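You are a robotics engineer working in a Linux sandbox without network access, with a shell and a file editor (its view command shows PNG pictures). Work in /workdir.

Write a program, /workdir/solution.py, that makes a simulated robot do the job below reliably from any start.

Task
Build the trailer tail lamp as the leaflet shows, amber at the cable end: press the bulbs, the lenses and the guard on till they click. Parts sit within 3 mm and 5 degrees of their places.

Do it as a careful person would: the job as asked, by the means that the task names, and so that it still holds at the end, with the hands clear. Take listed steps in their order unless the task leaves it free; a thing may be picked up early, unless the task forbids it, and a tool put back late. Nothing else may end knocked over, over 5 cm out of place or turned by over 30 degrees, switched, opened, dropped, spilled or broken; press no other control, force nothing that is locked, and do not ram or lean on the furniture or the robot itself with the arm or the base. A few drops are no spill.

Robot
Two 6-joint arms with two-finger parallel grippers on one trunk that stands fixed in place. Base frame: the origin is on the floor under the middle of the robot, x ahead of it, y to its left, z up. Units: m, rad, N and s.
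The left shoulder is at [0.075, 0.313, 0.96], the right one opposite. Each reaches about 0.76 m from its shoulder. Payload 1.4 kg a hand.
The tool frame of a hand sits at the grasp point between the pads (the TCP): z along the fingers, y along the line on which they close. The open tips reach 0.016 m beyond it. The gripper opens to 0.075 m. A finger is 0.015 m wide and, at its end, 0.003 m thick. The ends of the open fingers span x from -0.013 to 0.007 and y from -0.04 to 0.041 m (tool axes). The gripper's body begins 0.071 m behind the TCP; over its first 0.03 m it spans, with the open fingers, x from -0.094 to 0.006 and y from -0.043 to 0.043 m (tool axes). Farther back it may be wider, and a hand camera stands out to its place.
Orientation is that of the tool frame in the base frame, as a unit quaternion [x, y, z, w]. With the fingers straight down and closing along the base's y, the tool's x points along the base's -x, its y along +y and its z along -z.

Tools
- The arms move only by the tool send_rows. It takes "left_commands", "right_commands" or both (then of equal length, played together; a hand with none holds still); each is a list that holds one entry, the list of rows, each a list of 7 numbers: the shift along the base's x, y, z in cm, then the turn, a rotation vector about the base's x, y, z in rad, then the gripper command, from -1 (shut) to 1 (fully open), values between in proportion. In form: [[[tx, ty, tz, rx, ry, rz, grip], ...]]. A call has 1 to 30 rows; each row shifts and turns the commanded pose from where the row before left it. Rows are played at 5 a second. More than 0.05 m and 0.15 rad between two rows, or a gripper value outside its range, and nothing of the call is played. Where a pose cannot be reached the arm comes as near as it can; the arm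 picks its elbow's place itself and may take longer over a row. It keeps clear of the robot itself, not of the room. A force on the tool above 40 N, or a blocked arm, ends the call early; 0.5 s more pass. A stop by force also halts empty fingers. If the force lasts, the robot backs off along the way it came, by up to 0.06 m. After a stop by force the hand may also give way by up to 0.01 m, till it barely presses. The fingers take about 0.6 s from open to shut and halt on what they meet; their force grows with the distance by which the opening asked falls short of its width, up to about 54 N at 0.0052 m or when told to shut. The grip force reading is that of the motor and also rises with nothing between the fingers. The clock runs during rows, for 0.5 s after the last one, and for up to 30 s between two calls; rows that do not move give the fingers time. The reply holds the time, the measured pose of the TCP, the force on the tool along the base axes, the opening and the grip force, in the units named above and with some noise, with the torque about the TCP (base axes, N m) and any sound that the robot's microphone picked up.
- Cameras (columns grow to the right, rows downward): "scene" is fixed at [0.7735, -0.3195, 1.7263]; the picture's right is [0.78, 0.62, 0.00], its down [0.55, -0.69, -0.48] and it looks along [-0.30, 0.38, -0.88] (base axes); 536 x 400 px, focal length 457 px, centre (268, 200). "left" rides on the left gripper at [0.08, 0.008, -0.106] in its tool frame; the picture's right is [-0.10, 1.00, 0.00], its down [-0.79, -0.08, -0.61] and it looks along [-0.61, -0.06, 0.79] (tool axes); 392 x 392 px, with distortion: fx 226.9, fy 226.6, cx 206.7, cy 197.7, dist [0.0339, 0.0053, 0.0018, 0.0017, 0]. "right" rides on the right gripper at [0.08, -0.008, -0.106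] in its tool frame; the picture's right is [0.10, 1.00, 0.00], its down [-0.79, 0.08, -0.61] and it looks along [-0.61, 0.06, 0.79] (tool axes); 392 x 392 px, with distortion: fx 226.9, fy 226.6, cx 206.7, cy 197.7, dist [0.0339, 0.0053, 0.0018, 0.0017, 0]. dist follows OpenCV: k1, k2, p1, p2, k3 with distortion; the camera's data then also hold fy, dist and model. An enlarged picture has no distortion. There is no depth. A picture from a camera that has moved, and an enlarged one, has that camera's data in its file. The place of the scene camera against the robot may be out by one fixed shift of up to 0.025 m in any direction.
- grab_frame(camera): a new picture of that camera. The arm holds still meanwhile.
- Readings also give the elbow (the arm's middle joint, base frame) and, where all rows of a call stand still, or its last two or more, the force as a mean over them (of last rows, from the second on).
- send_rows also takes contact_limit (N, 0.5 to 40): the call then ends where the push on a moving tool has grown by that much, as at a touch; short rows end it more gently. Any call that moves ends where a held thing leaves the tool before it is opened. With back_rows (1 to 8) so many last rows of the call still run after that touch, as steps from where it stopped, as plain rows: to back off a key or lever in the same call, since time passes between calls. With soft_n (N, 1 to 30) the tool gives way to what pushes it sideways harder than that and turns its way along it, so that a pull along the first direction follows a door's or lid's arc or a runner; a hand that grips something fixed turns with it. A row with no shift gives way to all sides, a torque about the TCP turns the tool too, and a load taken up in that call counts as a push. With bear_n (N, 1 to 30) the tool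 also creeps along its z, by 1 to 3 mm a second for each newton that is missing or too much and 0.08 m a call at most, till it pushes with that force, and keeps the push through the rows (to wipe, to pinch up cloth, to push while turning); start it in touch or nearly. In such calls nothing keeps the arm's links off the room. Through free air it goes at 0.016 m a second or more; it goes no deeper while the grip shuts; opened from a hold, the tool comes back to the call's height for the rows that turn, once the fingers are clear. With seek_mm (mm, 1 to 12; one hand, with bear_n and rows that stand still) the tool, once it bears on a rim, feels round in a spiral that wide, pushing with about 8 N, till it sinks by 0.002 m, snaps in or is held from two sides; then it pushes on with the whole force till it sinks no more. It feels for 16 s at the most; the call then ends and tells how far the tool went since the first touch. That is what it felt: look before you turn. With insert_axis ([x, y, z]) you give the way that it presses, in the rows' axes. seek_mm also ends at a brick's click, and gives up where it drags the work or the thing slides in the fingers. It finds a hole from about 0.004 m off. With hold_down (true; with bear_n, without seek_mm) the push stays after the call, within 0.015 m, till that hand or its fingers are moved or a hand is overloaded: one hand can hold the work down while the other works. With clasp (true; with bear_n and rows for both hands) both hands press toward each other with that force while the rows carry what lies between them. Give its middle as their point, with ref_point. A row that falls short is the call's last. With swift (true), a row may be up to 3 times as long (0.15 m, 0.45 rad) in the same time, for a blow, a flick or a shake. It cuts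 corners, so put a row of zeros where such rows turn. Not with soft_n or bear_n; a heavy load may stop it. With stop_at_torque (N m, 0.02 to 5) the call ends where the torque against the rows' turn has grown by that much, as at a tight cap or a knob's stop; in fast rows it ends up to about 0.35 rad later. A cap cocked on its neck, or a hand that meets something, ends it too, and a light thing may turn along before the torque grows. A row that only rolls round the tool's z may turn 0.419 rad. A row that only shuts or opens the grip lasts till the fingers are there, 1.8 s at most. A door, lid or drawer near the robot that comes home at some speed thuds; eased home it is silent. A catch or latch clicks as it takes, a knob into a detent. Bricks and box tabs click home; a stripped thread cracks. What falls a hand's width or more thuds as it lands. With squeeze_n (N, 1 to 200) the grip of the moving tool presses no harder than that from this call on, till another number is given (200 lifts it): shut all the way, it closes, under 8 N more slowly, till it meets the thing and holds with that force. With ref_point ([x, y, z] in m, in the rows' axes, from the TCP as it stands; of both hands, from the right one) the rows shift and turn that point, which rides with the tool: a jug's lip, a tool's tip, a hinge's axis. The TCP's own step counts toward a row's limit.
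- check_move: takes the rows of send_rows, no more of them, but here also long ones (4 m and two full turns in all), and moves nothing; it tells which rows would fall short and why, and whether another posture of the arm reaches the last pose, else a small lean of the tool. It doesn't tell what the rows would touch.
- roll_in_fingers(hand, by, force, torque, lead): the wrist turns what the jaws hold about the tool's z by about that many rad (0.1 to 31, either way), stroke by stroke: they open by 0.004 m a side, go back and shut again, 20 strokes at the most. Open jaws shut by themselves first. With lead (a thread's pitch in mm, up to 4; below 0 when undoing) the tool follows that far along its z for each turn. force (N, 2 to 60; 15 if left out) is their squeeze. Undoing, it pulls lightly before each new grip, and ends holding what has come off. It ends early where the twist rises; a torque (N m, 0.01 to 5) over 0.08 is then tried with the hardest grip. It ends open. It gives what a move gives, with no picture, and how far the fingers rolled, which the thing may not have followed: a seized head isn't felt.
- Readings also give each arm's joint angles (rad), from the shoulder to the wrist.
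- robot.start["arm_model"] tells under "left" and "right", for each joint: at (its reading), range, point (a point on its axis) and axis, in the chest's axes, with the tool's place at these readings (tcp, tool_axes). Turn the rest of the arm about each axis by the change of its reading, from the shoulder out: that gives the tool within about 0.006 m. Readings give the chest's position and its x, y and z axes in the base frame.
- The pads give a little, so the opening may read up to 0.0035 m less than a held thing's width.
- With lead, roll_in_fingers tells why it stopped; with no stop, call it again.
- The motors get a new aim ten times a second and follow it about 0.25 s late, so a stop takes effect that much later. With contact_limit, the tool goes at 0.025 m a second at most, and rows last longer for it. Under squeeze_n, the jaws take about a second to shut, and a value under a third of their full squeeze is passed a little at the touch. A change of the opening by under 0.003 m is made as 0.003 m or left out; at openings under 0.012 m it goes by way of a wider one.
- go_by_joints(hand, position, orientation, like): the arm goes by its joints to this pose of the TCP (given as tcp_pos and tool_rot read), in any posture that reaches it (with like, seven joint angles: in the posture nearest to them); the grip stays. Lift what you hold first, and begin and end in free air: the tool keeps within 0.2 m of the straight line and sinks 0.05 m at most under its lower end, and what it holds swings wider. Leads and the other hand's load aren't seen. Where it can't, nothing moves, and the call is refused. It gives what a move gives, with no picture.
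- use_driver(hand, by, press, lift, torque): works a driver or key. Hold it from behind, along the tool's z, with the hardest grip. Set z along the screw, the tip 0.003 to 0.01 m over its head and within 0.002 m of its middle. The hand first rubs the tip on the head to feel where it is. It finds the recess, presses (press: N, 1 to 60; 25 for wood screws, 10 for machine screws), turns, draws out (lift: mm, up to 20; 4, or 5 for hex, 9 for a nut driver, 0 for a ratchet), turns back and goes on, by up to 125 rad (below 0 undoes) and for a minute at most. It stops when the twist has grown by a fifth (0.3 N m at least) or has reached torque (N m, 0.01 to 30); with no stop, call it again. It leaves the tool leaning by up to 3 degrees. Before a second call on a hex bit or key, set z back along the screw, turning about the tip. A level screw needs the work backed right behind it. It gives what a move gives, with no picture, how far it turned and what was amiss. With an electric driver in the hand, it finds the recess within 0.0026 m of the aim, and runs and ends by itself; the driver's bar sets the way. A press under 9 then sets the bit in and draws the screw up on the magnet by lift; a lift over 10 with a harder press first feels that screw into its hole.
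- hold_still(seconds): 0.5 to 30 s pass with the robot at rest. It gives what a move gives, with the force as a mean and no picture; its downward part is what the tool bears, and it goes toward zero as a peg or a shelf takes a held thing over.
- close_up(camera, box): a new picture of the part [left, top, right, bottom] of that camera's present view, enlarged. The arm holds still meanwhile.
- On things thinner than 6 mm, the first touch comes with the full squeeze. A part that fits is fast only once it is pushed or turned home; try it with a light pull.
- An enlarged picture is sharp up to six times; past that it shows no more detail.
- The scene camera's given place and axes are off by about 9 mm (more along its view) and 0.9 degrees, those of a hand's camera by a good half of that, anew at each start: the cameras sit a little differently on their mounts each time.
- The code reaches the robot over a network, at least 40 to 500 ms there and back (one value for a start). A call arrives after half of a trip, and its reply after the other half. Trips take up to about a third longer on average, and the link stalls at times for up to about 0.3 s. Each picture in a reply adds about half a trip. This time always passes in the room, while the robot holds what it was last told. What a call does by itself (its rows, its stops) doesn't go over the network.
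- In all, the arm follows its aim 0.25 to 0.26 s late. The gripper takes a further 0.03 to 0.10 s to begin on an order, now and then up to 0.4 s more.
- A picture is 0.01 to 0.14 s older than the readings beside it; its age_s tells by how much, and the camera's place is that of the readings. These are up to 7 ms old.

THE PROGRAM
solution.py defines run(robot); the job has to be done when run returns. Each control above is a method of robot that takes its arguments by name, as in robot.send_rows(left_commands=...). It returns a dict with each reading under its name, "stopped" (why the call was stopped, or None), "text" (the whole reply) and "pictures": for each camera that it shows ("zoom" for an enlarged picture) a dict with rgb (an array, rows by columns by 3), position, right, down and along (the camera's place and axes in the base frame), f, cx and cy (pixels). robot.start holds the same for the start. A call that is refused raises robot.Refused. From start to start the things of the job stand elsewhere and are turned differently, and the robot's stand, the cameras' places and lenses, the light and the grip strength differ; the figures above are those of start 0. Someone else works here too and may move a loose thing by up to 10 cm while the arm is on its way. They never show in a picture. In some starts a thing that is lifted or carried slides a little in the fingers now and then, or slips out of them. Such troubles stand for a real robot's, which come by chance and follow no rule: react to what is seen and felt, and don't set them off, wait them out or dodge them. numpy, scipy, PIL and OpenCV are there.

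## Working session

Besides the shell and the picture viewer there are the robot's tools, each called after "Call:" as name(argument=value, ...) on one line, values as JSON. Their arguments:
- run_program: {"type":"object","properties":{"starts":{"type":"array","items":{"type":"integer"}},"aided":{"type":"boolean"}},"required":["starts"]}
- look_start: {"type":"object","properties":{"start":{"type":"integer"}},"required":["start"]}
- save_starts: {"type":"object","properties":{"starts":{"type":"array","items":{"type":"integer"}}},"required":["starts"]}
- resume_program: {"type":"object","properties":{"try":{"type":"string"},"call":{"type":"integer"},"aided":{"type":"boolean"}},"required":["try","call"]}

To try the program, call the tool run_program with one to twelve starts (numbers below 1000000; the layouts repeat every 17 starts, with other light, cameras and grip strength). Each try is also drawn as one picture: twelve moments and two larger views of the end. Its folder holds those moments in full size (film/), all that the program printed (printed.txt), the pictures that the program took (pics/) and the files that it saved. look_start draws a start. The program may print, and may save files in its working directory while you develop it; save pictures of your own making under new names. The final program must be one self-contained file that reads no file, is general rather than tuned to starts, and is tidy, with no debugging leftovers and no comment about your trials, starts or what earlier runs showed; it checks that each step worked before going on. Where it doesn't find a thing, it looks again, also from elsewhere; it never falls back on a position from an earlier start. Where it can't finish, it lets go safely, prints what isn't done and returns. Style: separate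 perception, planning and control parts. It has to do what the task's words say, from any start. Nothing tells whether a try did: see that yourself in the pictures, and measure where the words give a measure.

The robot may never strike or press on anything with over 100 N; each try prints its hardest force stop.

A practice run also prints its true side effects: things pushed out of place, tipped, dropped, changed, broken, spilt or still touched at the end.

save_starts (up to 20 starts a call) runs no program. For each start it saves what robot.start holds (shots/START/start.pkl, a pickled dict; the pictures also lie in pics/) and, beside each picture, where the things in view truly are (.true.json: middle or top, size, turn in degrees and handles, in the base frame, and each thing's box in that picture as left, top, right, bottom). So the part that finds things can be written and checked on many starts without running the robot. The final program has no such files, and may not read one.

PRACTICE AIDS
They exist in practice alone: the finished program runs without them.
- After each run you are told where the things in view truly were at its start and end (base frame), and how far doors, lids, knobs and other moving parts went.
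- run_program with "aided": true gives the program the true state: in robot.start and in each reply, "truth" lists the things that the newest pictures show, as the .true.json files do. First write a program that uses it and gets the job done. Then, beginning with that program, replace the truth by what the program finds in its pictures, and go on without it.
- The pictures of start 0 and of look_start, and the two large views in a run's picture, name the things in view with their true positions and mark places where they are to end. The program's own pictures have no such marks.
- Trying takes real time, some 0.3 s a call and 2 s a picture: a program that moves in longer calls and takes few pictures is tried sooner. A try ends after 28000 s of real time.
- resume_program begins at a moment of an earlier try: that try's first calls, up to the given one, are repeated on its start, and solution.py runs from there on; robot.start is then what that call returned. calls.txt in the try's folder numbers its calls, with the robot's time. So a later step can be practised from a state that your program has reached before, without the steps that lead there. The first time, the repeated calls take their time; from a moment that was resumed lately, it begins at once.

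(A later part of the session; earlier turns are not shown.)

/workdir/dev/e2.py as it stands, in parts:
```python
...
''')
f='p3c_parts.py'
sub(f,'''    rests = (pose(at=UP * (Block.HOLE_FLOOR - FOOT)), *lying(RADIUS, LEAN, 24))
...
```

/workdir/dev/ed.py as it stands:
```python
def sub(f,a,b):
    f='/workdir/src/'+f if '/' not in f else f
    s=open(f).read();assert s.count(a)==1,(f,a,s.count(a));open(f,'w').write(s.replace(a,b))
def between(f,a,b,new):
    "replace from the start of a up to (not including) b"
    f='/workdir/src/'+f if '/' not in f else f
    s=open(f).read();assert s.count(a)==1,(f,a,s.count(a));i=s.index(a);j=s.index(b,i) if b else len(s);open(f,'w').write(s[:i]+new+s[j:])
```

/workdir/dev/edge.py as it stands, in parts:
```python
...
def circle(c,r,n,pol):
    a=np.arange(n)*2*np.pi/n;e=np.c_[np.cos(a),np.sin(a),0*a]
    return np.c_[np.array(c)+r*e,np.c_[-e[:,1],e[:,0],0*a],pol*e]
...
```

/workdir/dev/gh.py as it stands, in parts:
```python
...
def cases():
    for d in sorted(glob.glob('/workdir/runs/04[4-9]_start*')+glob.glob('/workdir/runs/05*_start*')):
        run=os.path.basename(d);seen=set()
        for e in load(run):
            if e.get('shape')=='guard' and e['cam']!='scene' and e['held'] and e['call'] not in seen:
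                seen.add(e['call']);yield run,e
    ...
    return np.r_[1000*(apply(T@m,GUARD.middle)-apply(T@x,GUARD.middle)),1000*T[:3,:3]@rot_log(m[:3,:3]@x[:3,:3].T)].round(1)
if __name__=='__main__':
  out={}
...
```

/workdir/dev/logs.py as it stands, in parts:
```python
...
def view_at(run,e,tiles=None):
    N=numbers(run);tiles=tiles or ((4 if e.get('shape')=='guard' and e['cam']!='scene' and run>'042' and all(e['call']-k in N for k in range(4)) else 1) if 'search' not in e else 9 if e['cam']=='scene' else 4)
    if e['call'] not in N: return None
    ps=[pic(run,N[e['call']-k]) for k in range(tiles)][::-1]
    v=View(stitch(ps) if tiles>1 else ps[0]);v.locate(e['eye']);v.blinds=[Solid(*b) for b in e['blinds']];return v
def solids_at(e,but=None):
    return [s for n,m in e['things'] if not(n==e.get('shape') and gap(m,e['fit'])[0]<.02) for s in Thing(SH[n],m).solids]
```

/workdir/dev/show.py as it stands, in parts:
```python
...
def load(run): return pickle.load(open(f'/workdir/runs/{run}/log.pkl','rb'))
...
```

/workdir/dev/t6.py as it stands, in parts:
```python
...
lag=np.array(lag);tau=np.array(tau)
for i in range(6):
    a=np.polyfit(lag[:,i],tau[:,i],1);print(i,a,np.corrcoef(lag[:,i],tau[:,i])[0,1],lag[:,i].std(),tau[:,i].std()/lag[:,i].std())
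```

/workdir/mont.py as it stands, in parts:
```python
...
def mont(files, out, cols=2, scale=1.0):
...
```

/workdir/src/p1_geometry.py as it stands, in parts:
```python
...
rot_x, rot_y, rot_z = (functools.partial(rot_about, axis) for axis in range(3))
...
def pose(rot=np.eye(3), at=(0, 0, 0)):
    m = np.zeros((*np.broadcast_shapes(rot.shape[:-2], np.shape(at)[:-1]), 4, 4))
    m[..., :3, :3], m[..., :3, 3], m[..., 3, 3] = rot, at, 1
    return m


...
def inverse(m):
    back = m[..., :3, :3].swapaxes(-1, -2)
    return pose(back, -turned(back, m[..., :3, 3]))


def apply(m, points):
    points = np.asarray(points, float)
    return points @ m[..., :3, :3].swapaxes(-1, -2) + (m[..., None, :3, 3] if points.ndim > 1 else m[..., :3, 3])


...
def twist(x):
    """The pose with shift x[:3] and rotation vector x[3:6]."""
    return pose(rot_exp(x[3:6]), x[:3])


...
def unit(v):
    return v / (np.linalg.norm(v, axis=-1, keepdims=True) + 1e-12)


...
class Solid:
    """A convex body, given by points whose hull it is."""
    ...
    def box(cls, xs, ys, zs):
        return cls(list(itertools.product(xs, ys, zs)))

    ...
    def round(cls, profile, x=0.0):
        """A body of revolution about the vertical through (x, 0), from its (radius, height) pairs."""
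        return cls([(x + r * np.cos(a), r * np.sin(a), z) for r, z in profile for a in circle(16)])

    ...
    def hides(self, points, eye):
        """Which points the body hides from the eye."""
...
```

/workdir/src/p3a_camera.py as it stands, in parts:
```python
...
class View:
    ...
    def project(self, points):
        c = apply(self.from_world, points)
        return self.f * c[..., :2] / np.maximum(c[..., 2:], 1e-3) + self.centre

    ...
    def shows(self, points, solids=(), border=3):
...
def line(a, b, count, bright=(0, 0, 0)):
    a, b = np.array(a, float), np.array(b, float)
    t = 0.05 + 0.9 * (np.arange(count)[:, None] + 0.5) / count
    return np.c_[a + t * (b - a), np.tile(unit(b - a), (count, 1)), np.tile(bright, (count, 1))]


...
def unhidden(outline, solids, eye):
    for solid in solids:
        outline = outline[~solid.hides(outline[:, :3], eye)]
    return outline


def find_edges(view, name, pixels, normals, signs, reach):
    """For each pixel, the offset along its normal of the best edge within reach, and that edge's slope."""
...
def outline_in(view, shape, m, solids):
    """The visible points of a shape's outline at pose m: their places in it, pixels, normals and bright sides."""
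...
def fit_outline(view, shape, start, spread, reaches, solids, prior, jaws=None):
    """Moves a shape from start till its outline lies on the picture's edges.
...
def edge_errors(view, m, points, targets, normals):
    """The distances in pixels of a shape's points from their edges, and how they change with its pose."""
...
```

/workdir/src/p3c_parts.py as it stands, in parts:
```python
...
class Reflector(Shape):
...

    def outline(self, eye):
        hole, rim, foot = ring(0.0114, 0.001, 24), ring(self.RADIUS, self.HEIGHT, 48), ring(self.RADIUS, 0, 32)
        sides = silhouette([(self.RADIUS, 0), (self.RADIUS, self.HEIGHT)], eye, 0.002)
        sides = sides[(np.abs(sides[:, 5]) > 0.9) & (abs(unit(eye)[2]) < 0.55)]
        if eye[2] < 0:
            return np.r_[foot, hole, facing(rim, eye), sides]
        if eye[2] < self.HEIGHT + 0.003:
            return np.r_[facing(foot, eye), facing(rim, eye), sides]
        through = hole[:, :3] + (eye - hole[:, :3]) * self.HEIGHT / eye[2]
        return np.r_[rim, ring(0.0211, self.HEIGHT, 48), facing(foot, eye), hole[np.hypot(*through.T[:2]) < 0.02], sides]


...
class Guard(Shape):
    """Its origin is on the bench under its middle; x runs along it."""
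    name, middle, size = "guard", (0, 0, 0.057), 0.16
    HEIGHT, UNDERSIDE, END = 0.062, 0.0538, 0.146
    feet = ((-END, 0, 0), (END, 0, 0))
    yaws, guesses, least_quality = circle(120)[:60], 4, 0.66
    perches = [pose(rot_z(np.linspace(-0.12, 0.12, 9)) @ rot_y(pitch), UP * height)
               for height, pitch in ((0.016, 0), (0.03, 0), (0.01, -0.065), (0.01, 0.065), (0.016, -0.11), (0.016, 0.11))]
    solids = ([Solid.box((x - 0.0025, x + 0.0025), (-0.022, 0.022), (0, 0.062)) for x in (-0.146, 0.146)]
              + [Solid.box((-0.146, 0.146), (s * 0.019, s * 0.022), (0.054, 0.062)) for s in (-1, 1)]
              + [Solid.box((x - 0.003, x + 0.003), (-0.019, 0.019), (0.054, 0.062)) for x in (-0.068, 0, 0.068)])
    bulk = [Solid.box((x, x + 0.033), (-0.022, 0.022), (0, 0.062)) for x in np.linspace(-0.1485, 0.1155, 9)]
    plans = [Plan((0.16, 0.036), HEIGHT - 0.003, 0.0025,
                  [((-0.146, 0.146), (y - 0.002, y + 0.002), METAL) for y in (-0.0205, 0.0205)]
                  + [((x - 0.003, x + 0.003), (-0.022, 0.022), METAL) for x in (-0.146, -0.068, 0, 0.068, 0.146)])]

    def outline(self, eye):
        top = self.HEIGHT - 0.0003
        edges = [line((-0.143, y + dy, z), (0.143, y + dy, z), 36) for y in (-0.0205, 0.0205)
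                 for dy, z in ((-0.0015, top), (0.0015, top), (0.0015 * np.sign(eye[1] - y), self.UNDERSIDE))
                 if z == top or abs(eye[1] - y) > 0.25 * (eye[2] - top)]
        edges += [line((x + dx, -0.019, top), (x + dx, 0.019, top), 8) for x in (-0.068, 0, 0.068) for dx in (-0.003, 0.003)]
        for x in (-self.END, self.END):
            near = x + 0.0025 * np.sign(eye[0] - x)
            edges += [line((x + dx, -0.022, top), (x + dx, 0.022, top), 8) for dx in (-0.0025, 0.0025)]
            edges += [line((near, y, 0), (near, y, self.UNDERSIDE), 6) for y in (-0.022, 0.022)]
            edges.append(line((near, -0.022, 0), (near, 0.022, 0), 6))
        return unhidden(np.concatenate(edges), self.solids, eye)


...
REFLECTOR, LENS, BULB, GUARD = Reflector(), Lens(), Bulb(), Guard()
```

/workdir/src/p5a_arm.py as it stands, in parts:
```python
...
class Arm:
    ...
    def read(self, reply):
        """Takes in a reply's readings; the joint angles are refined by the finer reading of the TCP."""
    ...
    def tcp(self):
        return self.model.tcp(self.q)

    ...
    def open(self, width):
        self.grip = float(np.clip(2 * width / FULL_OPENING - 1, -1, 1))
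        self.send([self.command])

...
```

View /workdir/v/a.png

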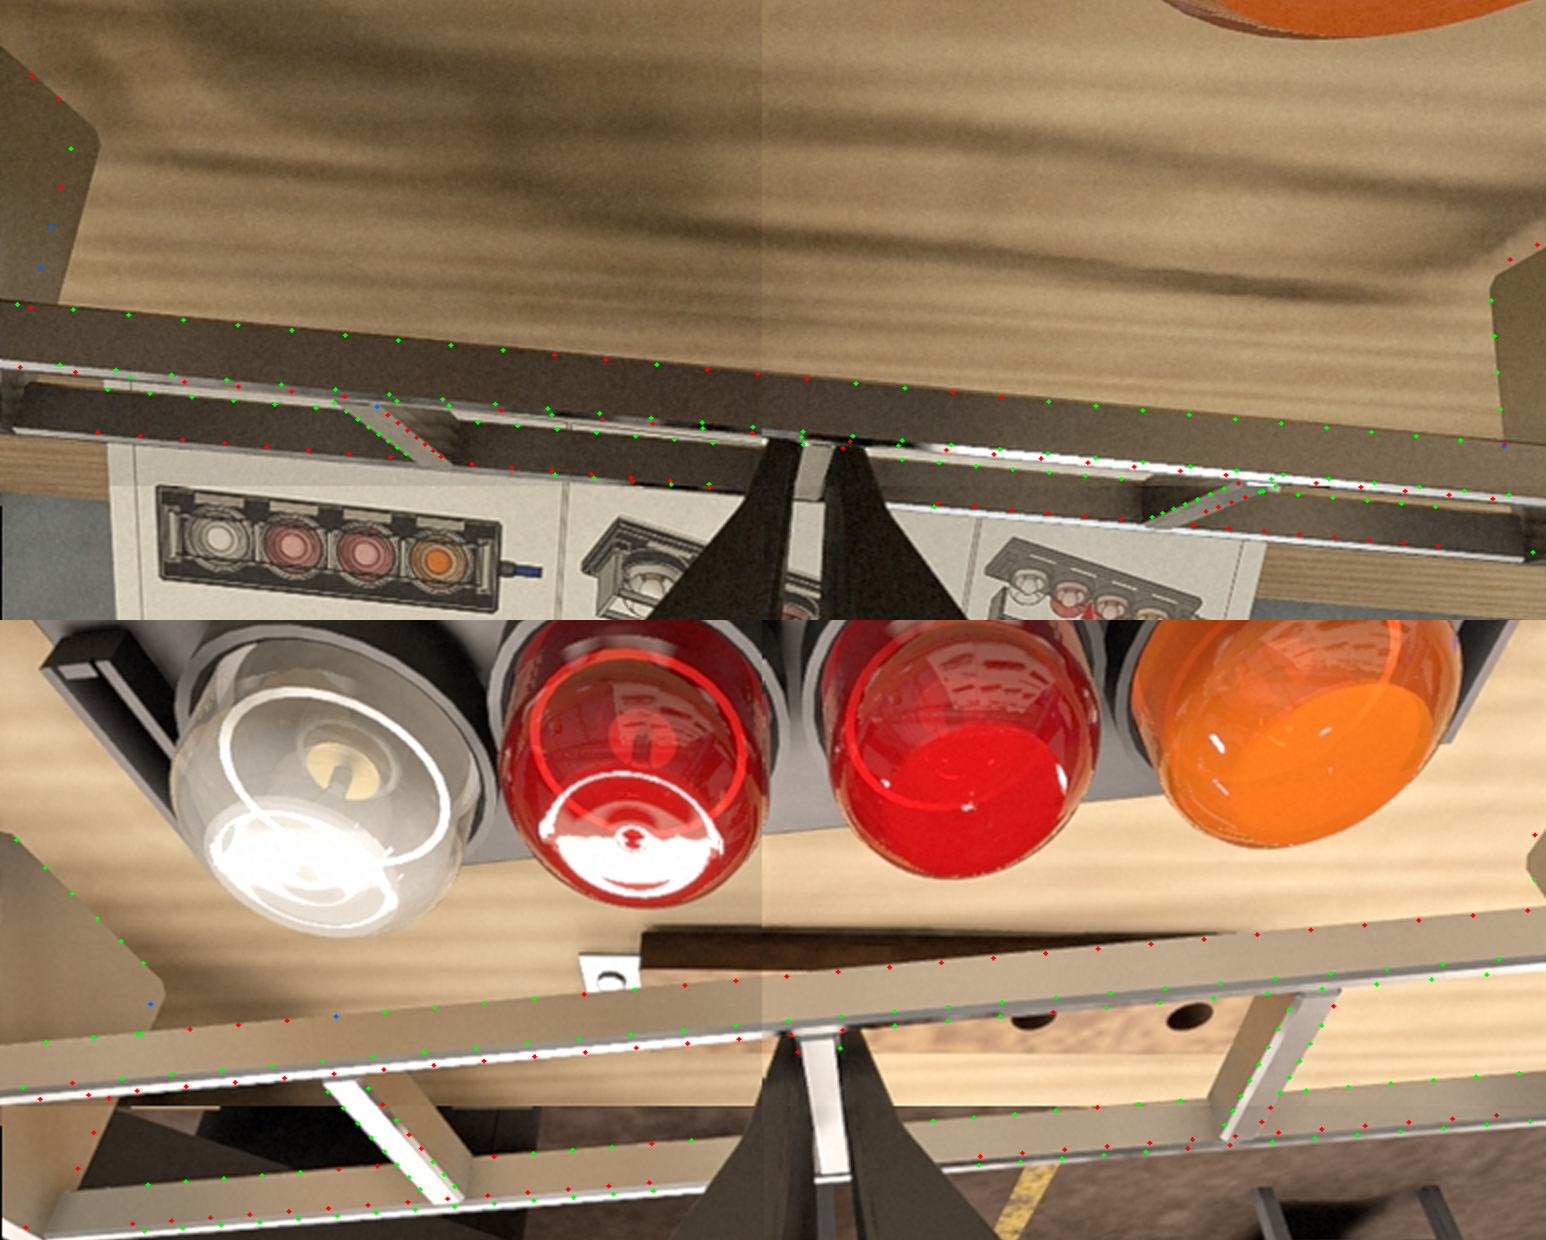

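```bash
cd /workdir/dev && export OMP_NUM_THREADS=1 && grep -n "class Solid" -A48 ../src/p1_geometry.py && sed -n 50,80p ../src/p3b_shapes.py && cat > gm.py <<'E'
from gh import *
P=dict(yo=.022,yi=.019,top=.062,un=.054,r=.0008,cw=.003,cx=.068,xi=.1435,xo=.1485,lw=.022,foot=0.)
def bar(low,high,axis,eye,count,r):
    low,high=np.array(low,float),np.array(high,float);u,w=[k for k in range(3) if k!=axis];rows=[]
    for su,sw in itertools.product((-1,1),repeat=2):
        c=np.zeros(3);c[u]=(high if su>0 else low)[u]-su*r;c[w]=(high if sw>0 else low)[w]-sw*r
        d=eye-c;d[axis]=0;d=unit(d);fu,fw=d[u]*su>0,d[w]*sw>0
        if not(fu or fw): continue
        n=np.zeros(3)
        if fu and fw:
            if min(abs(d[u])*(high-low)[w],abs(d[w])*(high-low)[u])<.0015: continue
            n[u],n[w]=su*.707,sw*.707
        else: n[u],n[w]=su*abs(d[w]),sw*abs(d[u])
        a,b=c+r*n,c+r*n;a[axis],b[axis]=low[axis],high[axis];l=line(a,b,count);rows.append(np.c_[l,np.full(count,axis*2+(fu and fw))])
    return np.concatenate(rows)
def outl(p,eye):
    E=[bar((-p['xi'],min(s*p['yi'],s*p['yo']),p['un']),(p['xi'],max(s*p['yi'],s*p['yo']),p['top']),0,eye,30,p['r']) for s in(-1,1)]
    E+=[bar((x-p['cw'],-p['yi'],p['un']),(x+p['cw'],p['yi'],p['top']),1,eye,8,p['r']) for x in(-p['cx'],0,p['cx'])]
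    for s in(-1,1):
        for ax in(1,2):
            b=bar((min(s*p['xi'],s*p['xo']),-p['lw'],p['foot']),(max(s*p['xi'],s*p['xo']),p['lw'],p['top']),ax,eye,12,p['r']);b[:,9]+=2;E.append(b)
    return np.concatenate(E)
def keep(o,eye):
    k=np.ones(len(o),bool)
    for s in GUARD.solids: k&=~s.hides(o[:,:3]+.001*unit(eye-o[:,:3]),eye)
    return k
def patched(eye):
    o=outl(P,eye);return o[keep(o,eye)][:,:9]
if __name__=='__main__':
    GUARD.outline=patched
    C=[]
    for run,e in cases():
        if run[-2:]=='81' and e['call']>642: continue
        v=view_at(run,e);tcp=e['tcp'];x=e['starts'][0];solids=solids_at(e);rng=np.random.default_rng(0);fits=[];c=apply(inverse(tcp)@x,GUARD.middle)
        for k in range(30):
            m=tcp@pose(at=c)@twist(rng.normal(size=6)*(.0012,.0003,.0012,.012,.02,.012)*(k>0))@pose(at=-c)@inverse(tcp)@x
            fits.append(fit_outline(v,GUARD,m,[.003,.001,.003,.06,.06,.06],(.003,.002,.0015,.001,.0007,.0007),solids,x,tcp))
        f=max(fits,key=lambda f:f.support);C.append([v,f.pose,solids]);print(run[-2:],e['call'],'%.2f'%f.support,end='; ')
    for it in range(4):
        H=np.eye(len(P))/.002**2;g=np.zeros(len(P));R=[];S=[]
        for c in C:
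            v,m,solids=c;f=fit_outline(v,GUARD,m,[.003]*3+[.06]*3,(.001,.0007,.0007),solids,m);m=c[1]=f.pose;S.append(f.support)
            eye=apply(inverse(m),v.eye);o=outl(P,eye);k=keep(o,eye)&v.shows(apply(m,o[:,:3]),solids)
            pts,px,n,s=outline_in(v,GUARD,m,solids);off,sl=find_edges(v,'colour',px,n,s,3.)
            err,J=edge_errors(v,m,pts,px+off[:,None]*n,n);D=[]
            for name in P:
                o2=outl(dict(P,**{name:P[name]+1e-7}),eye);D.append((edge_errors(v,m,o2[k,:3],px+off[:,None]*n,n)[0]-err)/1e-7)
            D=np.array(D).T;w=np.clip(sl/.02,0,1)**2/(.25+err**2)*np.where(o[k,9]%2,.2,1)
            A=np.linalg.inv(J.T@(J*w[:,None])+np.eye(6));B=J.T@(D*w[:,None])
            H+=D.T@(D*w[:,None])-B.T@A@B;g+=D.T@(w*err)-B.T@A@J.T@(w*err);R.append(np.c_[o[k,9],(abs(err)<.8)&(sl>.008)])
        for name,d in zip(P,-np.linalg.solve(H,g)): P[name]+=1.5*d
        R=np.concatenate(R);print('\n',np.mean(S).round(3),np.min(S).round(2),{a:round(float(b)*1000,2) for a,b in P.items()},[(k,int((R[:,0]==k).sum()),float(R[R[:,0]==k,1].mean().round(2))) for k in range(8) if (R[:,0]==k).any()])
E
time python3 gm.py
```

```text
111:class Solid:
112-    """A convex body, given by points whose hull it is."""
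113-
114-    def __init__(self, points, planes=None):
115-        self.points = np.asarray(points, float)
116-        self.planes = np.unique(np.round(ConvexHull(points).equations, 7), axis=0) if planes is None else planes
117-        self.low, self.high = self.points.min(0), self.points.max(0)
118-
119-    @classmethod
120-    def box(cls, xs, ys, zs):
121-        return cls(list(itertools.product(xs, ys, zs)))
122-
123-    @classmethod
124-    def round(cls, profile, x=0.0):
125-        """A body of revolution about the vertical through (x, 0), from its (radius, height) pairs."""
126-        return cls([(x + r * np.cos(a), r * np.sin(a), z) for r, z in profile for a in circle(16)])
127-
128-    def placed(self, m):
129-        normals = self.planes[:, :3] @ m[:3, :3].T
130-        return Solid(apply(m, self.points), np.c_[normals, self.planes[:, 3] - normals @ m[:3, 3]])
131-
132-    def distance(self, points):
133-        """Each point's distance from the box around the body."""
134-        return np.linalg.norm(np.maximum(np.maximum(self.low - points, points - self.high), 0), axis=-1)
135-
136-    def holds(self, point, margin):
137-        """Whether a point lies in the body, or within margin of it."""
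138-        return (self.planes[:, :3] @ point + self.planes[:, 3]).max() < margin
139-
140-    def hides(self, points, eye):
141-        """Which points the body hides from the eye."""
142-        length = np.linalg.norm(eye - points, axis=1)
143-        slope = (eye - points) @ self.planes[:, :3].T / length[:, None]
144-        slope[np.abs(slope) < 1e-9] = 1e-9
145-        t = -(points @ self.planes[:, :3].T + self.planes[:, 3]) / slope
146-        enter, leave = np.where(slope < 0, t, -9).max(1), np.where(slope > 0, t, 9).min(1)
147-        return (leave > np.maximum(enter, 0) + 0.0015) & (enter < length)
148-

class Shape:
    """What a kind of thing looks like; outline(eye) gives its edges as seen from a place in its own frame."""
    map = "colour"          # the picture's map in which they are sought
    contrast = 0.02         # the step in that map which counts as a clear edge
    yaws = (0.0,)           # the turns at which its plans are tried
    guesses = 16            # how many of their best matches are followed up
    height_doubt = 0.003    # how far a fit may move it up or down
    rests = (pose(),)       # the poses in which it is laid out on the bench
    falls = ()              # the ways in which it may lie after a fall, each a stack of poses
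    perches = ()            # and those in which it may then stand on other things
    feet = ((0, 0, 0),)     # the points that go first into its seat
    least_quality = 0.6     # of a fit that counts as a find

    @property
    def points(self):
        return np.concatenate([solid.points for solid in self.bulk])

    @property
    def bulk(self):
        """The room that a hand has to keep out of."""
        return self.solids

    def edge_doubt(self, points):
        """How far a glossy surface may move the edges at these points in or out."""
        return 0.0


class Housing(Shape):
    """Its origin is on the bench under the plate's middle; x runs away from the cable."""
    name, middle, size = "housing", (0, 0, 0.02), 0.2
80 635 0.55; 80 641 0.64; 80 648 0.57; 80 653 0.53; 81 642 0.76; 82 697 0.58; 82 703 0.60; 82 709 0.64; 82 714 0.53; 83 714 0.58; 83 721 0.54; 83 726 0.54; 83 731 0.47; 85 700 0.61; 85 706 0.63; 85 713 0.56; 85 719 0.55; 86 760 0.58; 86 766 0.64; 86 772 0.64; 86 778 0.58; 87 720 0.81; 87 726 0.79; 87 732 0.80; 87 740 0.83; 88 193 0.64; 88 198 0.64; 88 692 0.65; 88 698 0.65; 88 705 0.66; 88 710 0.64; 89 734 0.70; 89 740 0.64; 89 746 0.66; 89 751 0.61; 
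 0.623 0.47 {'yo': 21.23, 'yi': 19.47, 'top': 61.56, 'un': 54.02, 'r': -0.79, 'cw': 2.76, 'cx': 67.77, 'xi': 143.88, 'xo': 148.5, 'lw': 22.05, 'foot': 0.48} [(0, 3268, 0.67), (1, 1133, 0.62), (2, 1015, 0.36), (3, 562, 0.73), (4, 295, 0.72), (5, 9, 0.22), (6, 296, 0.35), (7, 6, 0.83)]

 0.771 0.51 {'yo': 20.91, 'yi': 19.81, 'top': 61.39, 'un': 53.94, 'r': -1.5, 'cw': 2.52, 'cx': 67.74, 'xi': 144.04, 'xo': 148.5, 'lw': 22.06, 'foot': 0.79} [(0, 3215, 0.79), (2, 995, 0.72), (3, 562, 0.79), (4, 296, 0.78), (5, 10, 0.4), (6, 317, 0.6), (7, 6, 0.17)]

 0.822 0.55 {'yo': 20.72, 'yi': 20.12, 'top': 61.39, 'un': 54.0, 'r': -2.01, 'cw': 2.32, 'cx': 67.79, 'xi': 144.23, 'xo': 148.5, 'lw': 22.05, 'foot': 1.04} [(0, 3107, 0.84), (2, 956, 0.74), (3, 560, 0.84), (4, 297, 0.89), (5, 10, 0.5), (6, 323, 0.73), (7, 6, 0.0)]

 0.827 0.61 {'yo': 20.69, 'yi': 20.26, 'top': 61.57, 'un': 54.18, 'r': -2.18, 'cw': 2.25, 'cx': 67.91, 'xi': 144.48, 'xo': 148.5, 'lw': 22.04, 'foot': 1.22} [(0, 3109, 0.85), (2, 974, 0.74), (3, 560, 0.79), (4, 299, 0.89), (5, 10, 0.2), (6, 321, 0.79), (7, 6, 0.0)]
real	0m43.750s
user	0m43.583s
sys	0m0.313s
```

```bash
cd /workdir/dev && export OMP_NUM_THREADS=1 && sed -i "s/r=.0008/r=.0001/; s/H=np.eye(len(P))\/.002\*\*2;/H=np.eye(len(P))\/.002**2;H[4,4]=1e18;/; s/top=.062,un=.054/top=.0618,un=.054/" gm.py && python3 gm.py; sed -i "s/r=.0001/r=.0005/; s/top=.0618,un=.054/top=.062,un=.0538/;s/yo=.022,yi=.019/yo=.0222,yi=.0188/" gm.py && python3 gm.py | tail -1
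```

```text
80 635 0.77; 80 641 0.77; 80 648 0.76; 80 653 0.74; 81 642 0.81; 82 697 0.78; 82 703 0.80; 82 709 0.72; 82 714 0.62; 83 714 0.66; 83 721 0.62; 83 726 0.63; 83 731 0.59; 85 700 0.75; 85 706 0.74; 85 713 0.68; 85 719 0.66; 86 760 0.70; 86 766 0.68; 86 772 0.67; 86 778 0.65; 87 720 0.79; 87 726 0.76; 87 732 0.79; 87 740 0.82; 88 193 0.69; 88 198 0.75; 88 692 0.86; 88 698 0.85; 88 705 0.80; 88 710 0.77; 89 734 0.78; 89 740 0.82; 89 746 0.75; 89 751 0.74; 
 0.725 0.55 {'yo': 22.07, 'yi': 19.03, 'top': 61.95, 'un': 53.97, 'r': 0.1, 'cw': 3.09, 'cx': 68.27, 'xi': 144.65, 'xo': 147.55, 'lw': 22.74, 'foot': -0.13} [(0, 3279, 0.72), (1, 1232, 0.8), (2, 1003, 0.58), (3, 560, 0.91), (4, 306, 0.56), (5, 14, 0.14), (6, 311, 0.56), (7, 6, 0.0)]

 0.775 0.62 {'yo': 22.21, 'yi': 19.13, 'top': 61.96, 'un': 53.85, 'r': 0.1, 'cw': 3.13, 'cx': 68.71, 'xi': 145.33, 'xo': 147.14, 'lw': 22.84, 'foot': -0.01} [(0, 3265, 0.7), (1, 1228, 0.86), (2, 998, 0.78), (3, 560, 0.9), (4, 303, 0.87), (6, 307, 0.81), (7, 3, 0.0)]

 0.79 0.58 {'yo': 22.4, 'yi': 19.28, 'top': 62.02, 'un': 53.79, 'r': 0.1, 'cw': 3.14, 'cx': 69.21, 'xi': 144.94, 'xo': 147.86, 'lw': 21.81, 'foot': -0.01} [(0, 3278, 0.7), (1, 1300, 0.92), (2, 989, 0.79), (3, 560, 0.93), (4, 8, 1.0), (6, 141, 0.91)]
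 0.835 0.62 {'yo': 22.78, 'yi': 19.23, 'top': 62.27, 'un': 53.69, 'r': 0.5, 'cw': 3.23, 'cx': 69.64, 'xi': 148.5, 'xo': 151.2, 'lw': 21.63, 'foot': -0.2} [(0, 3209, 0.75), (1, 1389, 1.0), (2, 946, 0.79), (3, 560, 0.89), (5, 8, 1.0), (7, 6, 0.83)]Traceback (most recent call last):
  File "/workdir/dev/gm.py", line 47, in <module>
    o2=outl(dict(P,**{name:P[name]+1e-7}),eye);D.append((edge_errors(v,m,o2[k,:3],px+off[:,None]*n,n)[0]-err)/1e-7)
                                                                         ~~^^^^^^
IndexError: boolean index did not match indexed array along axis 0; size of axis is 364 but size of corresponding boolean axis is 352
```

```bash
cd /workdir/dev && export OMP_NUM_THREADS=1 && python3 - <<'E'
s=open('gm.py').read()
s=s.replace("H[4,4]=1e18;","H[2,2]=H[6,6]=H[8,8]=1e18;")
s=s.replace("xi=.1435,xo=.1485","xi=.1445,xo=.1475")
s=s.replace("            if min(abs(d[u])*(high-low)[w],abs(d[w])*(high-low)[u])<.0015: continue\n","            if min(abs(d[u])*(high-low)[w].round(3),abs(d[w])*(high-low)[u].round(3))<.001: continue\n")
s=s.replace("+1e-7})","+1e-9})").replace("-err)/1e-7","-err)/1e-9")
s=s.replace("def keep(","GUARD.solids[:2]=[Solid.box((x-.0015,x+.0015),(-.022,.022),(0,.062)) for x in(-.146,.146)]\ndef keep(").replace("range(4):\n        H","range(6):\n        H")
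open('gm.py','w').write(s)
E
python3 gm.py | tail -3
```

```text
 0.858 0.65 {'yo': 21.75, 'yi': 19.16, 'top': 62.0, 'un': 54.34, 'r': -0.99, 'cw': 2.72, 'cx': 68.0, 'xi': 143.71, 'xo': 147.5, 'lw': 21.65, 'foot': 1.66} [(0, 3281, 0.79), (1, 1394, 1.0), (2, 1023, 0.81), (3, 560, 0.88), (4, 313, 0.9), (5, 11, 0.09), (6, 327, 0.93), (7, 6, 1.0)]

 0.86 0.67 {'yo': 21.75, 'yi': 19.16, 'top': 62.0, 'un': 54.35, 'r': -1.01, 'cw': 2.72, 'cx': 68.0, 'xi': 143.71, 'xo': 147.5, 'lw': 21.64, 'foot': 1.68} [(0, 3281, 0.78), (1, 1393, 1.0), (2, 1023, 0.81), (3, 560, 0.89), (4, 313, 0.9), (5, 11, 0.09), (6, 329, 0.93), (7, 6, 1.0)]
```

```bash
cd /workdir/dev && export OMP_NUM_THREADS=1 && python3 - <<'E'
from gh import *
best=pickle.load(open('gh.pkl','rb'));ims=[]
for run,e in cases():
    if (run[-2:]+':'+str(e['call'])) in ('83:721','80:641','86:772','82:703'):
        v=view_at(run,e);m=best[run,e['call']];eye=apply(inverse(m),v.eye);s=np.sign(eye[1])
        for p in ((-.068,s*.015,.06),(.068,s*.015,.06),(.14*s,-s*.015,.06),(.146*s,-s*.015,.005)):
            u=v.project(apply(m,p));im=cv2.getRectSubPix(v.rgb[...,::-1].copy(),(76,60),tuple(map(float,u)));ims.append(cv2.resize(im,None,fx=5,fy=5,interpolation=cv2.INTER_CUBIC))
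mont(ims,'/workdir/v/a.png',4,1.0)
E
```

```text
(no output)
```

View /workdir/v/a.png

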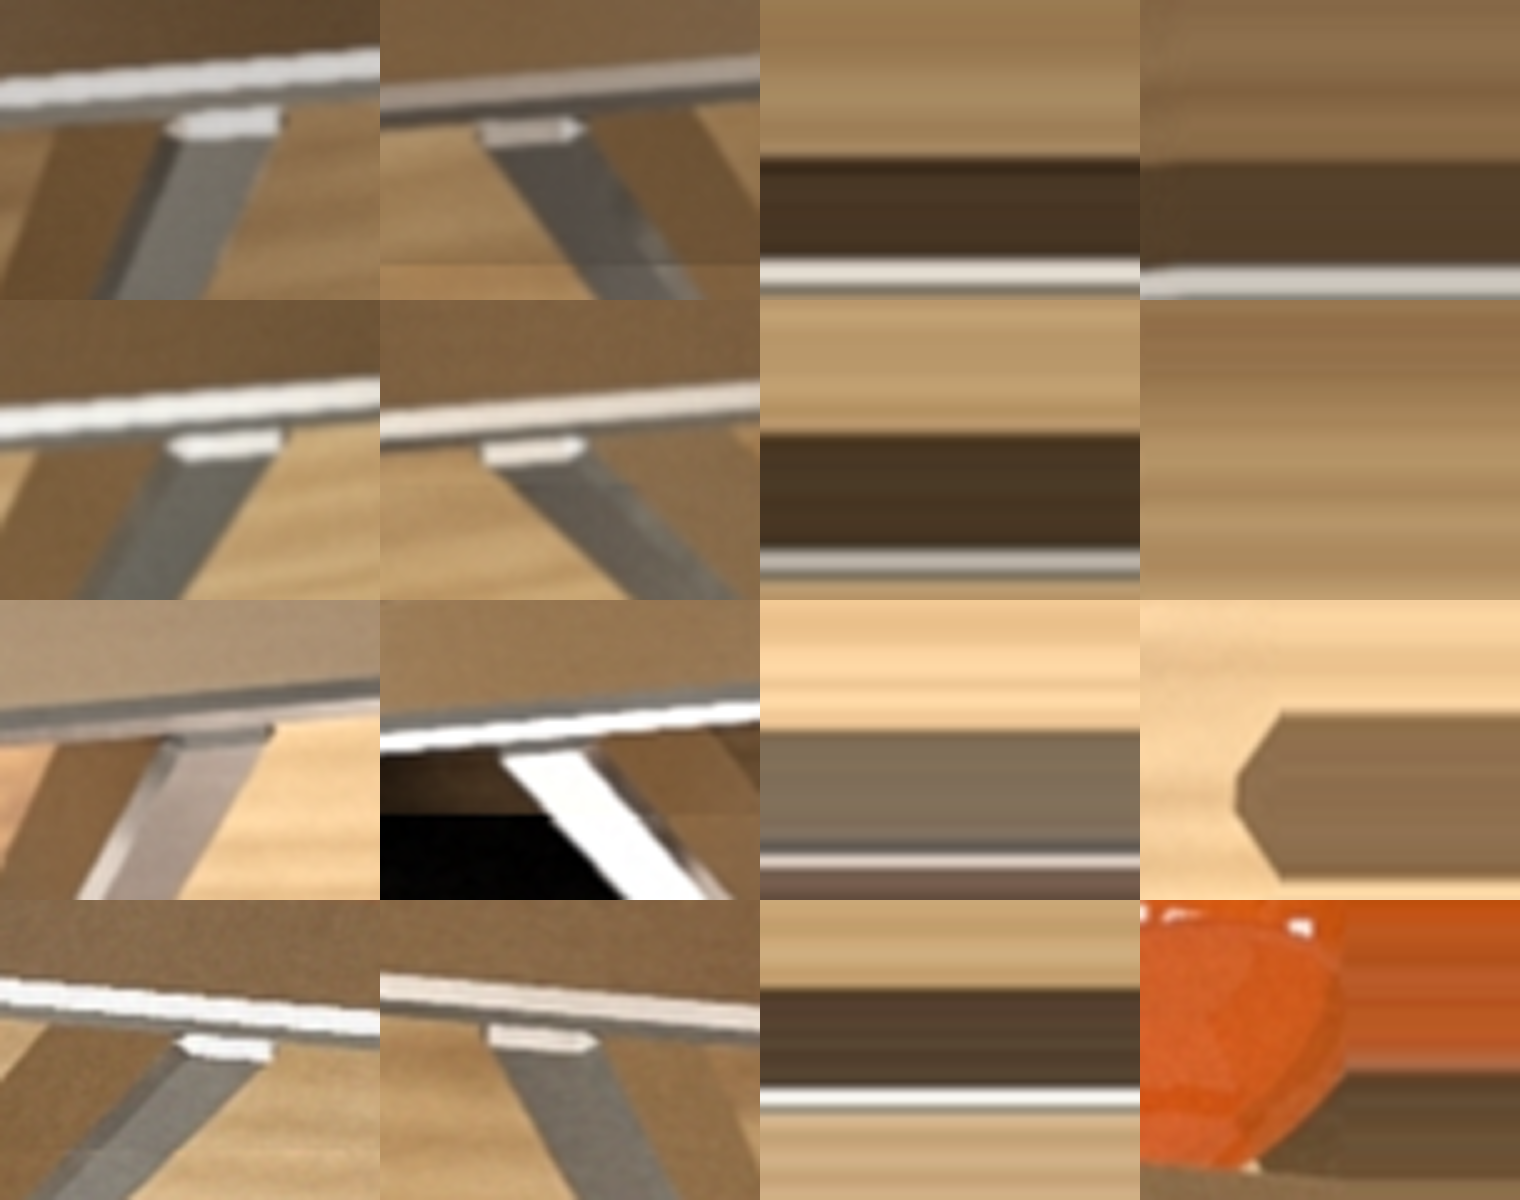

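```bash
cd /workdir/dev && export OMP_NUM_THREADS=1 && python3 - <<'E'
s=open('gm.py').read()
a=s.index("P=dict(");b=s.index("def outl")
s=s[:a]+'''P=dict(yo=.022,yi=.019,top=.062,un=.052,r=.0009,cw=.003,cx=.068,xi=.1445,xo=.1475,lw=.022,foot=0.,rc=.0009,rl=.0009,uc=.052)
def bar(low,high,axis,eye,count,r):
    low,high=np.array(low,float),np.array(high,float);u,w=[k for k in range(3) if k!=axis];rows=[]
    N=rot_z(circle(8))[:,:2,0];s=np.sign(N+np.roll(N,-1,0));flat=np.abs(N+np.roll(N,-1,0))<1
    V=((low+high)/2)[[u,w]]+s*((high-low)[[u,w]]/2-r*flat)
    seen=((eye[[u,w]]-V)*N).sum(1)>0
    for k in range(8):
        sil=seen[k]!=seen[(k+1)%8]
        crease=axis<2 and k in(0,3) and unit(eye[[u,w]]-V[k])[0]*s[k,0]>.2
        if sil or crease:
            a,b=low.copy(),high.copy();a[[u,w]]=b[[u,w]]=V[k];rows.append(np.c_[line(a,b,count),np.full(count,axis*2+(not sil))])
    return np.concatenate(rows)
'''+s[b:]
s=s.replace("p['un']),(x+p['cw'],p['yi'],p['top']),1,eye,8,p['r'])","p['uc']),(x+p['cw'],p['yi'],p['top']),1,eye,8,p['rc'])").replace("ax,eye,12,p['r'])","ax,eye,12,p['rl'])")
open('gm.py','w').write(s)
E
python3 gm.py | sed -n '1p;2p;$p'
```

```text
80 635 0.78; 80 641 0.74; 80 648 0.77; 80 653 0.78; 81 642 0.87; 82 697 0.65; 82 703 0.71; 82 709 0.79; 82 714 0.82; 83 714 0.78; 83 721 0.78; 83 726 0.76; 83 731 0.80; 85 700 0.85; 85 706 0.89; 85 713 0.92; 85 719 0.95; 86 760 0.79; 86 766 0.85; 86 772 0.84; 86 778 0.83; 87 720 0.85; 87 726 0.84; 87 732 0.85; 87 740 0.87; 88 193 0.79; 88 198 0.82; 88 692 0.81; 88 698 0.84; 88 705 0.83; 88 710 0.79; 89 734 0.76; 89 740 0.77; 89 746 0.74; 89 751 0.72; 
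 0.802 0.64 {'yo': 22.09, 'yi': 18.96, 'top': 62.0, 'un': 52.29, 'r': 0.81, 'cw': 2.99, 'cx': 68.0, 'xi': 144.66, 'xo': 147.5, 'lw': 23.45, 'foot': -1.36, 'rc': 0.86, 'rl': 1.56, 'uc': 52.03} [(0, 3186, 0.71), (1, 1636, 0.93), (2, 988, 0.82), (3, 560, 0.89), (4, 308, 0.62), (5, 16, 0.38), (6, 301, 0.54)]
 0.859 0.75 {'yo': 22.01, 'yi': 18.82, 'top': 62.0, 'un': 52.62, 'r': 0.66, 'cw': 2.97, 'cx': 68.0, 'xi': 143.1, 'xo': 147.5, 'lw': 22.14, 'foot': 0.4, 'rc': 1.25, 'rl': -0.23, 'uc': 51.26} [(0, 3288, 0.75), (1, 1642, 0.96), (2, 928, 0.88), (3, 560, 0.95), (4, 306, 0.91), (5, 19, 0.05), (6, 314, 0.9)]
```

```bash
cd /workdir/dev && export OMP_NUM_THREADS=1 && python3 - <<'E'
s=open('gm.py').read()
s=s.replace("xi=.1445,xo=.1475","xi=.143,xo=.149").replace("x-.0015,x+.0015","x-.003,x+.003").replace("rl=.0009","rl=.0005")
s=s.replace("R.append(np.c_[o[k,9],(abs(err)<.8)&(sl>.008)])","R.append(np.c_[o[k,9]+(o[k,9]<2)*(10+10*(o[k,1]*eye[1]>0))+100*(o[k,2]>.057)*(o[k,9]<4),(abs(err)<.8)&(sl>.008),err*np.sign(n[:,1]),sl])")
s=s.replace("[(k,int((R[:,0]==k).sum()),float(R[R[:,0]==k,1].mean().round(2))) for k in range(8) if (R[:,0]==k).any()]","[(k,int((R[:,0]==k).sum()),float(R[R[:,0]==k,1].mean().round(2)),np.percentile(R[R[:,0]==k,2],(15,50,85)).round(1).tolist(),float(np.median(R[R[:,0]==k,3]).round(3))) for k in range(200) if (R[:,0]==k).any()]")
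open('gm.py','w').write(s)
E
python3 gm.py | sed -n '1p;2p;$p'
```

```text
80 635 0.81; 80 641 0.79; 80 648 0.80; 80 653 0.77; 81 642 0.91; 82 697 0.72; 82 703 0.80; 82 709 0.78; 82 714 0.83; 83 714 0.82; 83 721 0.80; 83 726 0.80; 83 731 0.79; 85 700 0.95; 85 706 0.96; 85 713 0.95; 85 719 0.98; 86 760 0.87; 86 766 0.92; 86 772 0.84; 86 778 0.83; 87 720 0.89; 87 726 0.86; 87 732 0.84; 87 740 0.85; 88 193 0.89; 88 198 0.92; 88 692 0.91; 88 698 0.91; 88 705 0.87; 88 710 0.83; 89 734 0.83; 89 740 0.82; 89 746 0.78; 89 751 0.75; 
 0.846 0.71 {'yo': 22.07, 'yi': 18.92, 'top': 62.0, 'un': 52.29, 'r': 0.81, 'cw': 3.0, 'cx': 68.0, 'xi': 143.45, 'xo': 149.0, 'lw': 22.11, 'foot': 0.14, 'rc': 0.94, 'rl': -0.06, 'uc': 51.9} [(2, 402, 0.89, [-0.2, 0.0, 0.4], 0.031), (4, 315, 0.92, [-0.4, -0.1, 0.1], 0.045), (5, 20, 0.0, [-2.1, -2.0, -1.8], 0.073), (6, 322, 0.9, [-0.2, -0.0, 0.1], 0.041), (10, 688, 0.85, [-0.8, -0.3, 0.1], 0.051), (20, 875, 0.88, [-0.3, 0.1, 0.6], 0.06), (102, 586, 0.87, [-0.6, -0.1, 0.5], 0.051), (103, 560, 0.96, [-0.3, -0.0, 0.3], 0.051), (110, 805, 0.45, [-0.3, 0.8, 1.5], 0.057), (111, 813, 0.97, [-0.1, 0.1, 0.4], 0.09), (120, 831, 0.68, [-1.0, -0.3, 0.2], 0.058), (121, 831, 0.96, [-0.1, 0.1, 0.3], 0.086)]
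 0.862 0.77 {'yo': 22.09, 'yi': 18.88, 'top': 62.0, 'un': 52.51, 'r': 0.7, 'cw': 2.99, 'cx': 68.0, 'xi': 143.4, 'xo': 149.0, 'lw': 22.12, 'foot': 0.22, 'rc': 0.89, 'rl': -0.05, 'uc': 51.97} [(2, 402, 0.89, [-0.2, -0.0, 0.3], 0.031), (4, 308, 0.94, [-0.2, -0.0, 0.2], 0.044), (5, 11, 1.0, [-0.1, -0.0, 0.0], 0.074), (6, 317, 0.9, [-0.2, -0.0, 0.2], 0.041), (10, 778, 0.93, [-0.5, -0.1, 0.2], 0.055), (20, 865, 0.87, [-0.3, 0.1, 0.6], 0.06), (102, 586, 0.88, [-0.6, -0.1, 0.5], 0.051), (103, 560, 0.95, [-0.2, -0.0, 0.3], 0.051), (110, 806, 0.44, [-0.3, 0.8, 1.6], 0.057), (111, 814, 0.96, [-0.2, 0.0, 0.4], 0.089), (120, 834, 0.77, [-0.8, -0.1, 0.5], 0.057), (121, 822, 0.99, [-0.2, -0.1, 0.2], 0.086)]
```

```bash
cd /workdir/dev && export OMP_NUM_THREADS=1 && cp -r ../src /tmp/src_044 && cat > e.py <<'E'
from ed import *
f='p3c_parts'
sub(f,"    HEIGHT, UNDERSIDE, END = 0.062, 0.0538, 0.146\n","    HEIGHT, UNDERSIDE, END, CHAMFER = 0.062, 0.0522, 0.146, 0.0008\n")
between(f,"        top = self.HEIGHT - 0.0003\n","        return unhidden(np.concatenate(edges), self.solids, eye)",'''        edges = [line((-0.143, y, z), (0.143, y, z), 30)
                 for middle in (-0.0205, 0.0205) for y, z in self.bar_edges(middle, 0.0016, *eye[1:])]
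        edges += [line((x, -0.019, z), (x, 0.019, z), 8)
                  for middle in (-0.068, 0, 0.068) for x, z in self.bar_edges(middle, 0.003, *eye[::2])]
        for middle in (-self.END, self.END):
            near = middle + 0.0026 * np.sign(eye[0] - middle)
            edges += [line((x, -0.022, z), (x, 0.022, z), 8) for x, z in self.bar_edges(middle, 0.003, *eye[::2])[:2]]
            edges += [line((near, y, 0), (near, y, self.UNDERSIDE), 12) for y in (-0.022, 0.022)]
            edges.append(line((near, -0.022, 0), (near, 0.022, 0), 12))
''')
sub(f,'''    def outline(self, eye):
        edges = [line((-0.143''','''    def bar_edges(self, middle, half, eye_across, eye_height):
        """Where a bar shows edges, across it and in height: at both sides of its top, and below if it is seen askew."""
        side, slant = np.copysign(1, eye_across - middle), abs(eye_across - middle) / max(eye_height - self.HEIGHT, 1e-6)
        inset, drop = (self.CHAMFER, 0) if slant > 1 else (0, self.CHAMFER)
        edges = [(middle + side * half, self.HEIGHT - self.CHAMFER), (middle - side * (half - inset), self.HEIGHT - drop)]
        return edges + [(middle + side * (half - inset), self.UNDERSIDE + drop)] * int(slant > 0.25)

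    def outline(self, eye):
        edges = [line((-0.143''')
E
cat ed.py; python3 e.py; sed -n '/def bar_edges/,/^HOUSING/p' ../src/p3c_parts.py;  python3 gh.py | sed -E 's/ +/ /g; s/\[ /[/g; s/start//' | awk '{print}' | grep -E "^(81|83|87|82)"
```

```text
def sub(f,a,b):
    f='/workdir/src/'+f if '/' not in f else f
    s=open(f).read();assert s.count(a)==1,(f,a,s.count(a));open(f,'w').write(s.replace(a,b))
def between(f,a,b,new):
    "replace from the start of a up to (not including) b"
    f='/workdir/src/'+f if '/' not in f else f
    s=open(f).read();assert s.count(a)==1,(f,a,s.count(a));i=s.index(a);j=s.index(b,i) if b else len(s);open(f,'w').write(s[:i]+new+s[j:])
81 642 tilt 36 0.46 [1.2 -0.6 -0.8 -19.2 5.9 -5.9] best 0.59 [1.3 -0.2 -1.2 5.6 22.1 15. ] 12 200
81 648 tilt 50 0.77 [-0.4 0.4 0.6 4.8 -1.7 -0.8] best 0.79 [-0.6 0.4 1. 15.1 -1.7 5.6] 16 113
81 653 tilt 51 0.79 [-0.3 0.4 0.5 6.1 -0.8 -1.7] best 0.79 [-0.7 0.5 1.1 12.9 -1.8 2.6] 18 111
81 660 tilt 52 0.65 [-0.5 0.8 1.6 6.5 17.4 -12. ] best 0.79 [-1.1 0.7 3.6 -32.3 42.4 -37.1] 9 107
82 697 tilt 19 0.79 [0.5 0.2 0.2 -1.6 -4.5 -1.5] best 0.80 [0.5 0.4 0.1 4.3 -4.2 2.6] 40 201
82 703 tilt 18 0.87 [-0. 0.3 0.1 -0.7 -0.7 2.1] best 0.88 [-0. 0.3 0. -1.1 -0.4 1.8] 32 201
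82 709 tilt 19 0.85 [0. 0.3 0. -3.6 -2.5 1.8] best 0.88 [0. 0.3 -0. -3.5 -2.3 1.8] 31 196
82 714 tilt 19 0.68 [0. 0.2 -0.1 -5.2 0.3 0.1] best 0.70 [0.1 0.2 -0.1 -5.8 1. -0.3] 35 193
83 714 tilt 18 0.69 [-0.5 0.1 -0.3 -0.7 -8.7 5.2] best 0.73 [-0.5 0.1 -0.3 -0.1 -6.3 6.1] 15 217
83 721 tilt 20 0.51 [-0.5 -0.2 0.1 -6.2 0.2 -0.8] best 0.60 [-0.1 0.1 0. -0.2 15.5 4.4] 1 217
83 726 tilt 19 0.53 [-0.3 0. 0. -3.9 6.4 1. ] best 0.61 [-0.1 -0.5 -0.2 -16. 10.2 -4.9] 5 213
83 731 tilt 19 0.52 [-0.4 0.1 0.1 -2.2 3.2 3.5] best 0.56 [-0. -0.4 -0.2 -14.1 10.7 -3.7] 10 209
87 720 tilt 35 0.59 [0.9 -0. -0.9 -5.2 -16. -11.1] best 0.74 [0.1 0.2 -0.3 -0.6 -4.6 -9.5] 3 155
87 726 tilt 37 0.59 [-0. -0.2 0. -2.5 1.5 -0.3] best 0.64 [0.2 0.4 -0.3 14.7 0.2 11.7] 5 159
87 732 tilt 38 0.61 [0. -0.2 0. -4.1 1.2 -0.5] best 0.64 [-0.1 0. 0.1 -0.1 -4.4 0.8] 20 162
87 740 tilt 38 0.58 [0.8 -0.9 -1. -15.9 4.8 16.3] best 0.73 [2.3 -1. -3.3 8. 18.7 34.4] 1 145Traceback (most recent call last):
  File "/workdir/dev/e.py", line 3, in <module>
    sub(f,"    HEIGHT, UNDERSIDE, END = 0.062, 0.0538, 0.146\n","    HEIGHT, UNDERSIDE, END, CHAMFER = 0.062, 0.0522, 0.146, 0.0008\n")
    ~~~^^^^^^^^^^^^^^^^^^^^^^^^^^^^^^^^^^^^^^^^^^^^^^^^^^^^^^^^^^^^^^^^^^^^^^^^^^^^^^^^^^^^^^^^^^^^^^^^^^^^^^^^^^^^^^^^^^^^^^^^^^^^^^^^
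  File "/workdir/dev/ed.py", line 3, in sub
    s=open(f).read();assert s.count(a)==1,(f,a,s.count(a));open(f,'w').write(s.replace(a,b))
      ~~~~^^^
FileNotFoundError: [Errno 2] No such file or directory: '/workdir/src/p3c_parts'
```

```bash
cd /workdir/dev && export OMP_NUM_THREADS=1 && sed -i "s/f='p3c_parts'/f='p3c_parts.py'/" e.py && python3 e.py && python3 gh.py > /tmp/gh.txt; sed -E 's/ +/ /g; s/\[ /[/g; s/start//' /tmp/gh.txt | grep -E "^(81 642|83|87)" | sed -E 's/ [0-9.]+ \[[^]]*\] best/ best/'; grep -o "best [0-9.]*" /tmp/gh.txt | cut -c6- | tr '\n' ' '
```

```text
81 642 tilt 36 best 0.93 [-0.6 -0.5 0.1 -10. 3.3 4.3] 30 216
83 714 tilt 18 best 0.86 [-1.2 0.1 -0.5 -2.2 -10.6 3.9] 26 202
83 721 tilt 20 best 0.85 [-0.8 0. -0.2 -4.8 1. -0.2] 35 201
83 726 tilt 19 best 0.83 [-0.8 0.1 -0.1 -3.5 1.8 1.2] 32 192
83 731 tilt 19 best 0.84 [-0.7 0.1 -0.1 -3.5 1. 1.3] 34 184
87 720 tilt 35 best 0.89 [-0.7 0.3 -0.4 7.2 -6.7 -2.7] 7 163
87 726 tilt 37 best 0.85 [-1.7 0.1 0.6 5.8 8.5 4.6] 8 167
87 732 tilt 38 best 0.85 [-1.7 0.1 0.5 5.2 7.1 5.5] 2 174
87 740 tilt 38 best 0.80 [-1.7 -0.7 0.6 -25.4 10. 9.6] 1 162
0.83 0.82 0.82 0.76 0.93 0.57 0.56 0.83 0.80 0.80 0.80 0.84 0.86 0.85 0.83 0.84 0.95 0.95 0.97 0.98 0.89 0.92 0.86 0.87 0.89 0.85 0.85 0.80 0.91 0.94 0.89 0.92 0.90 0.92 0.89 0.85 0.83 0.81 
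```

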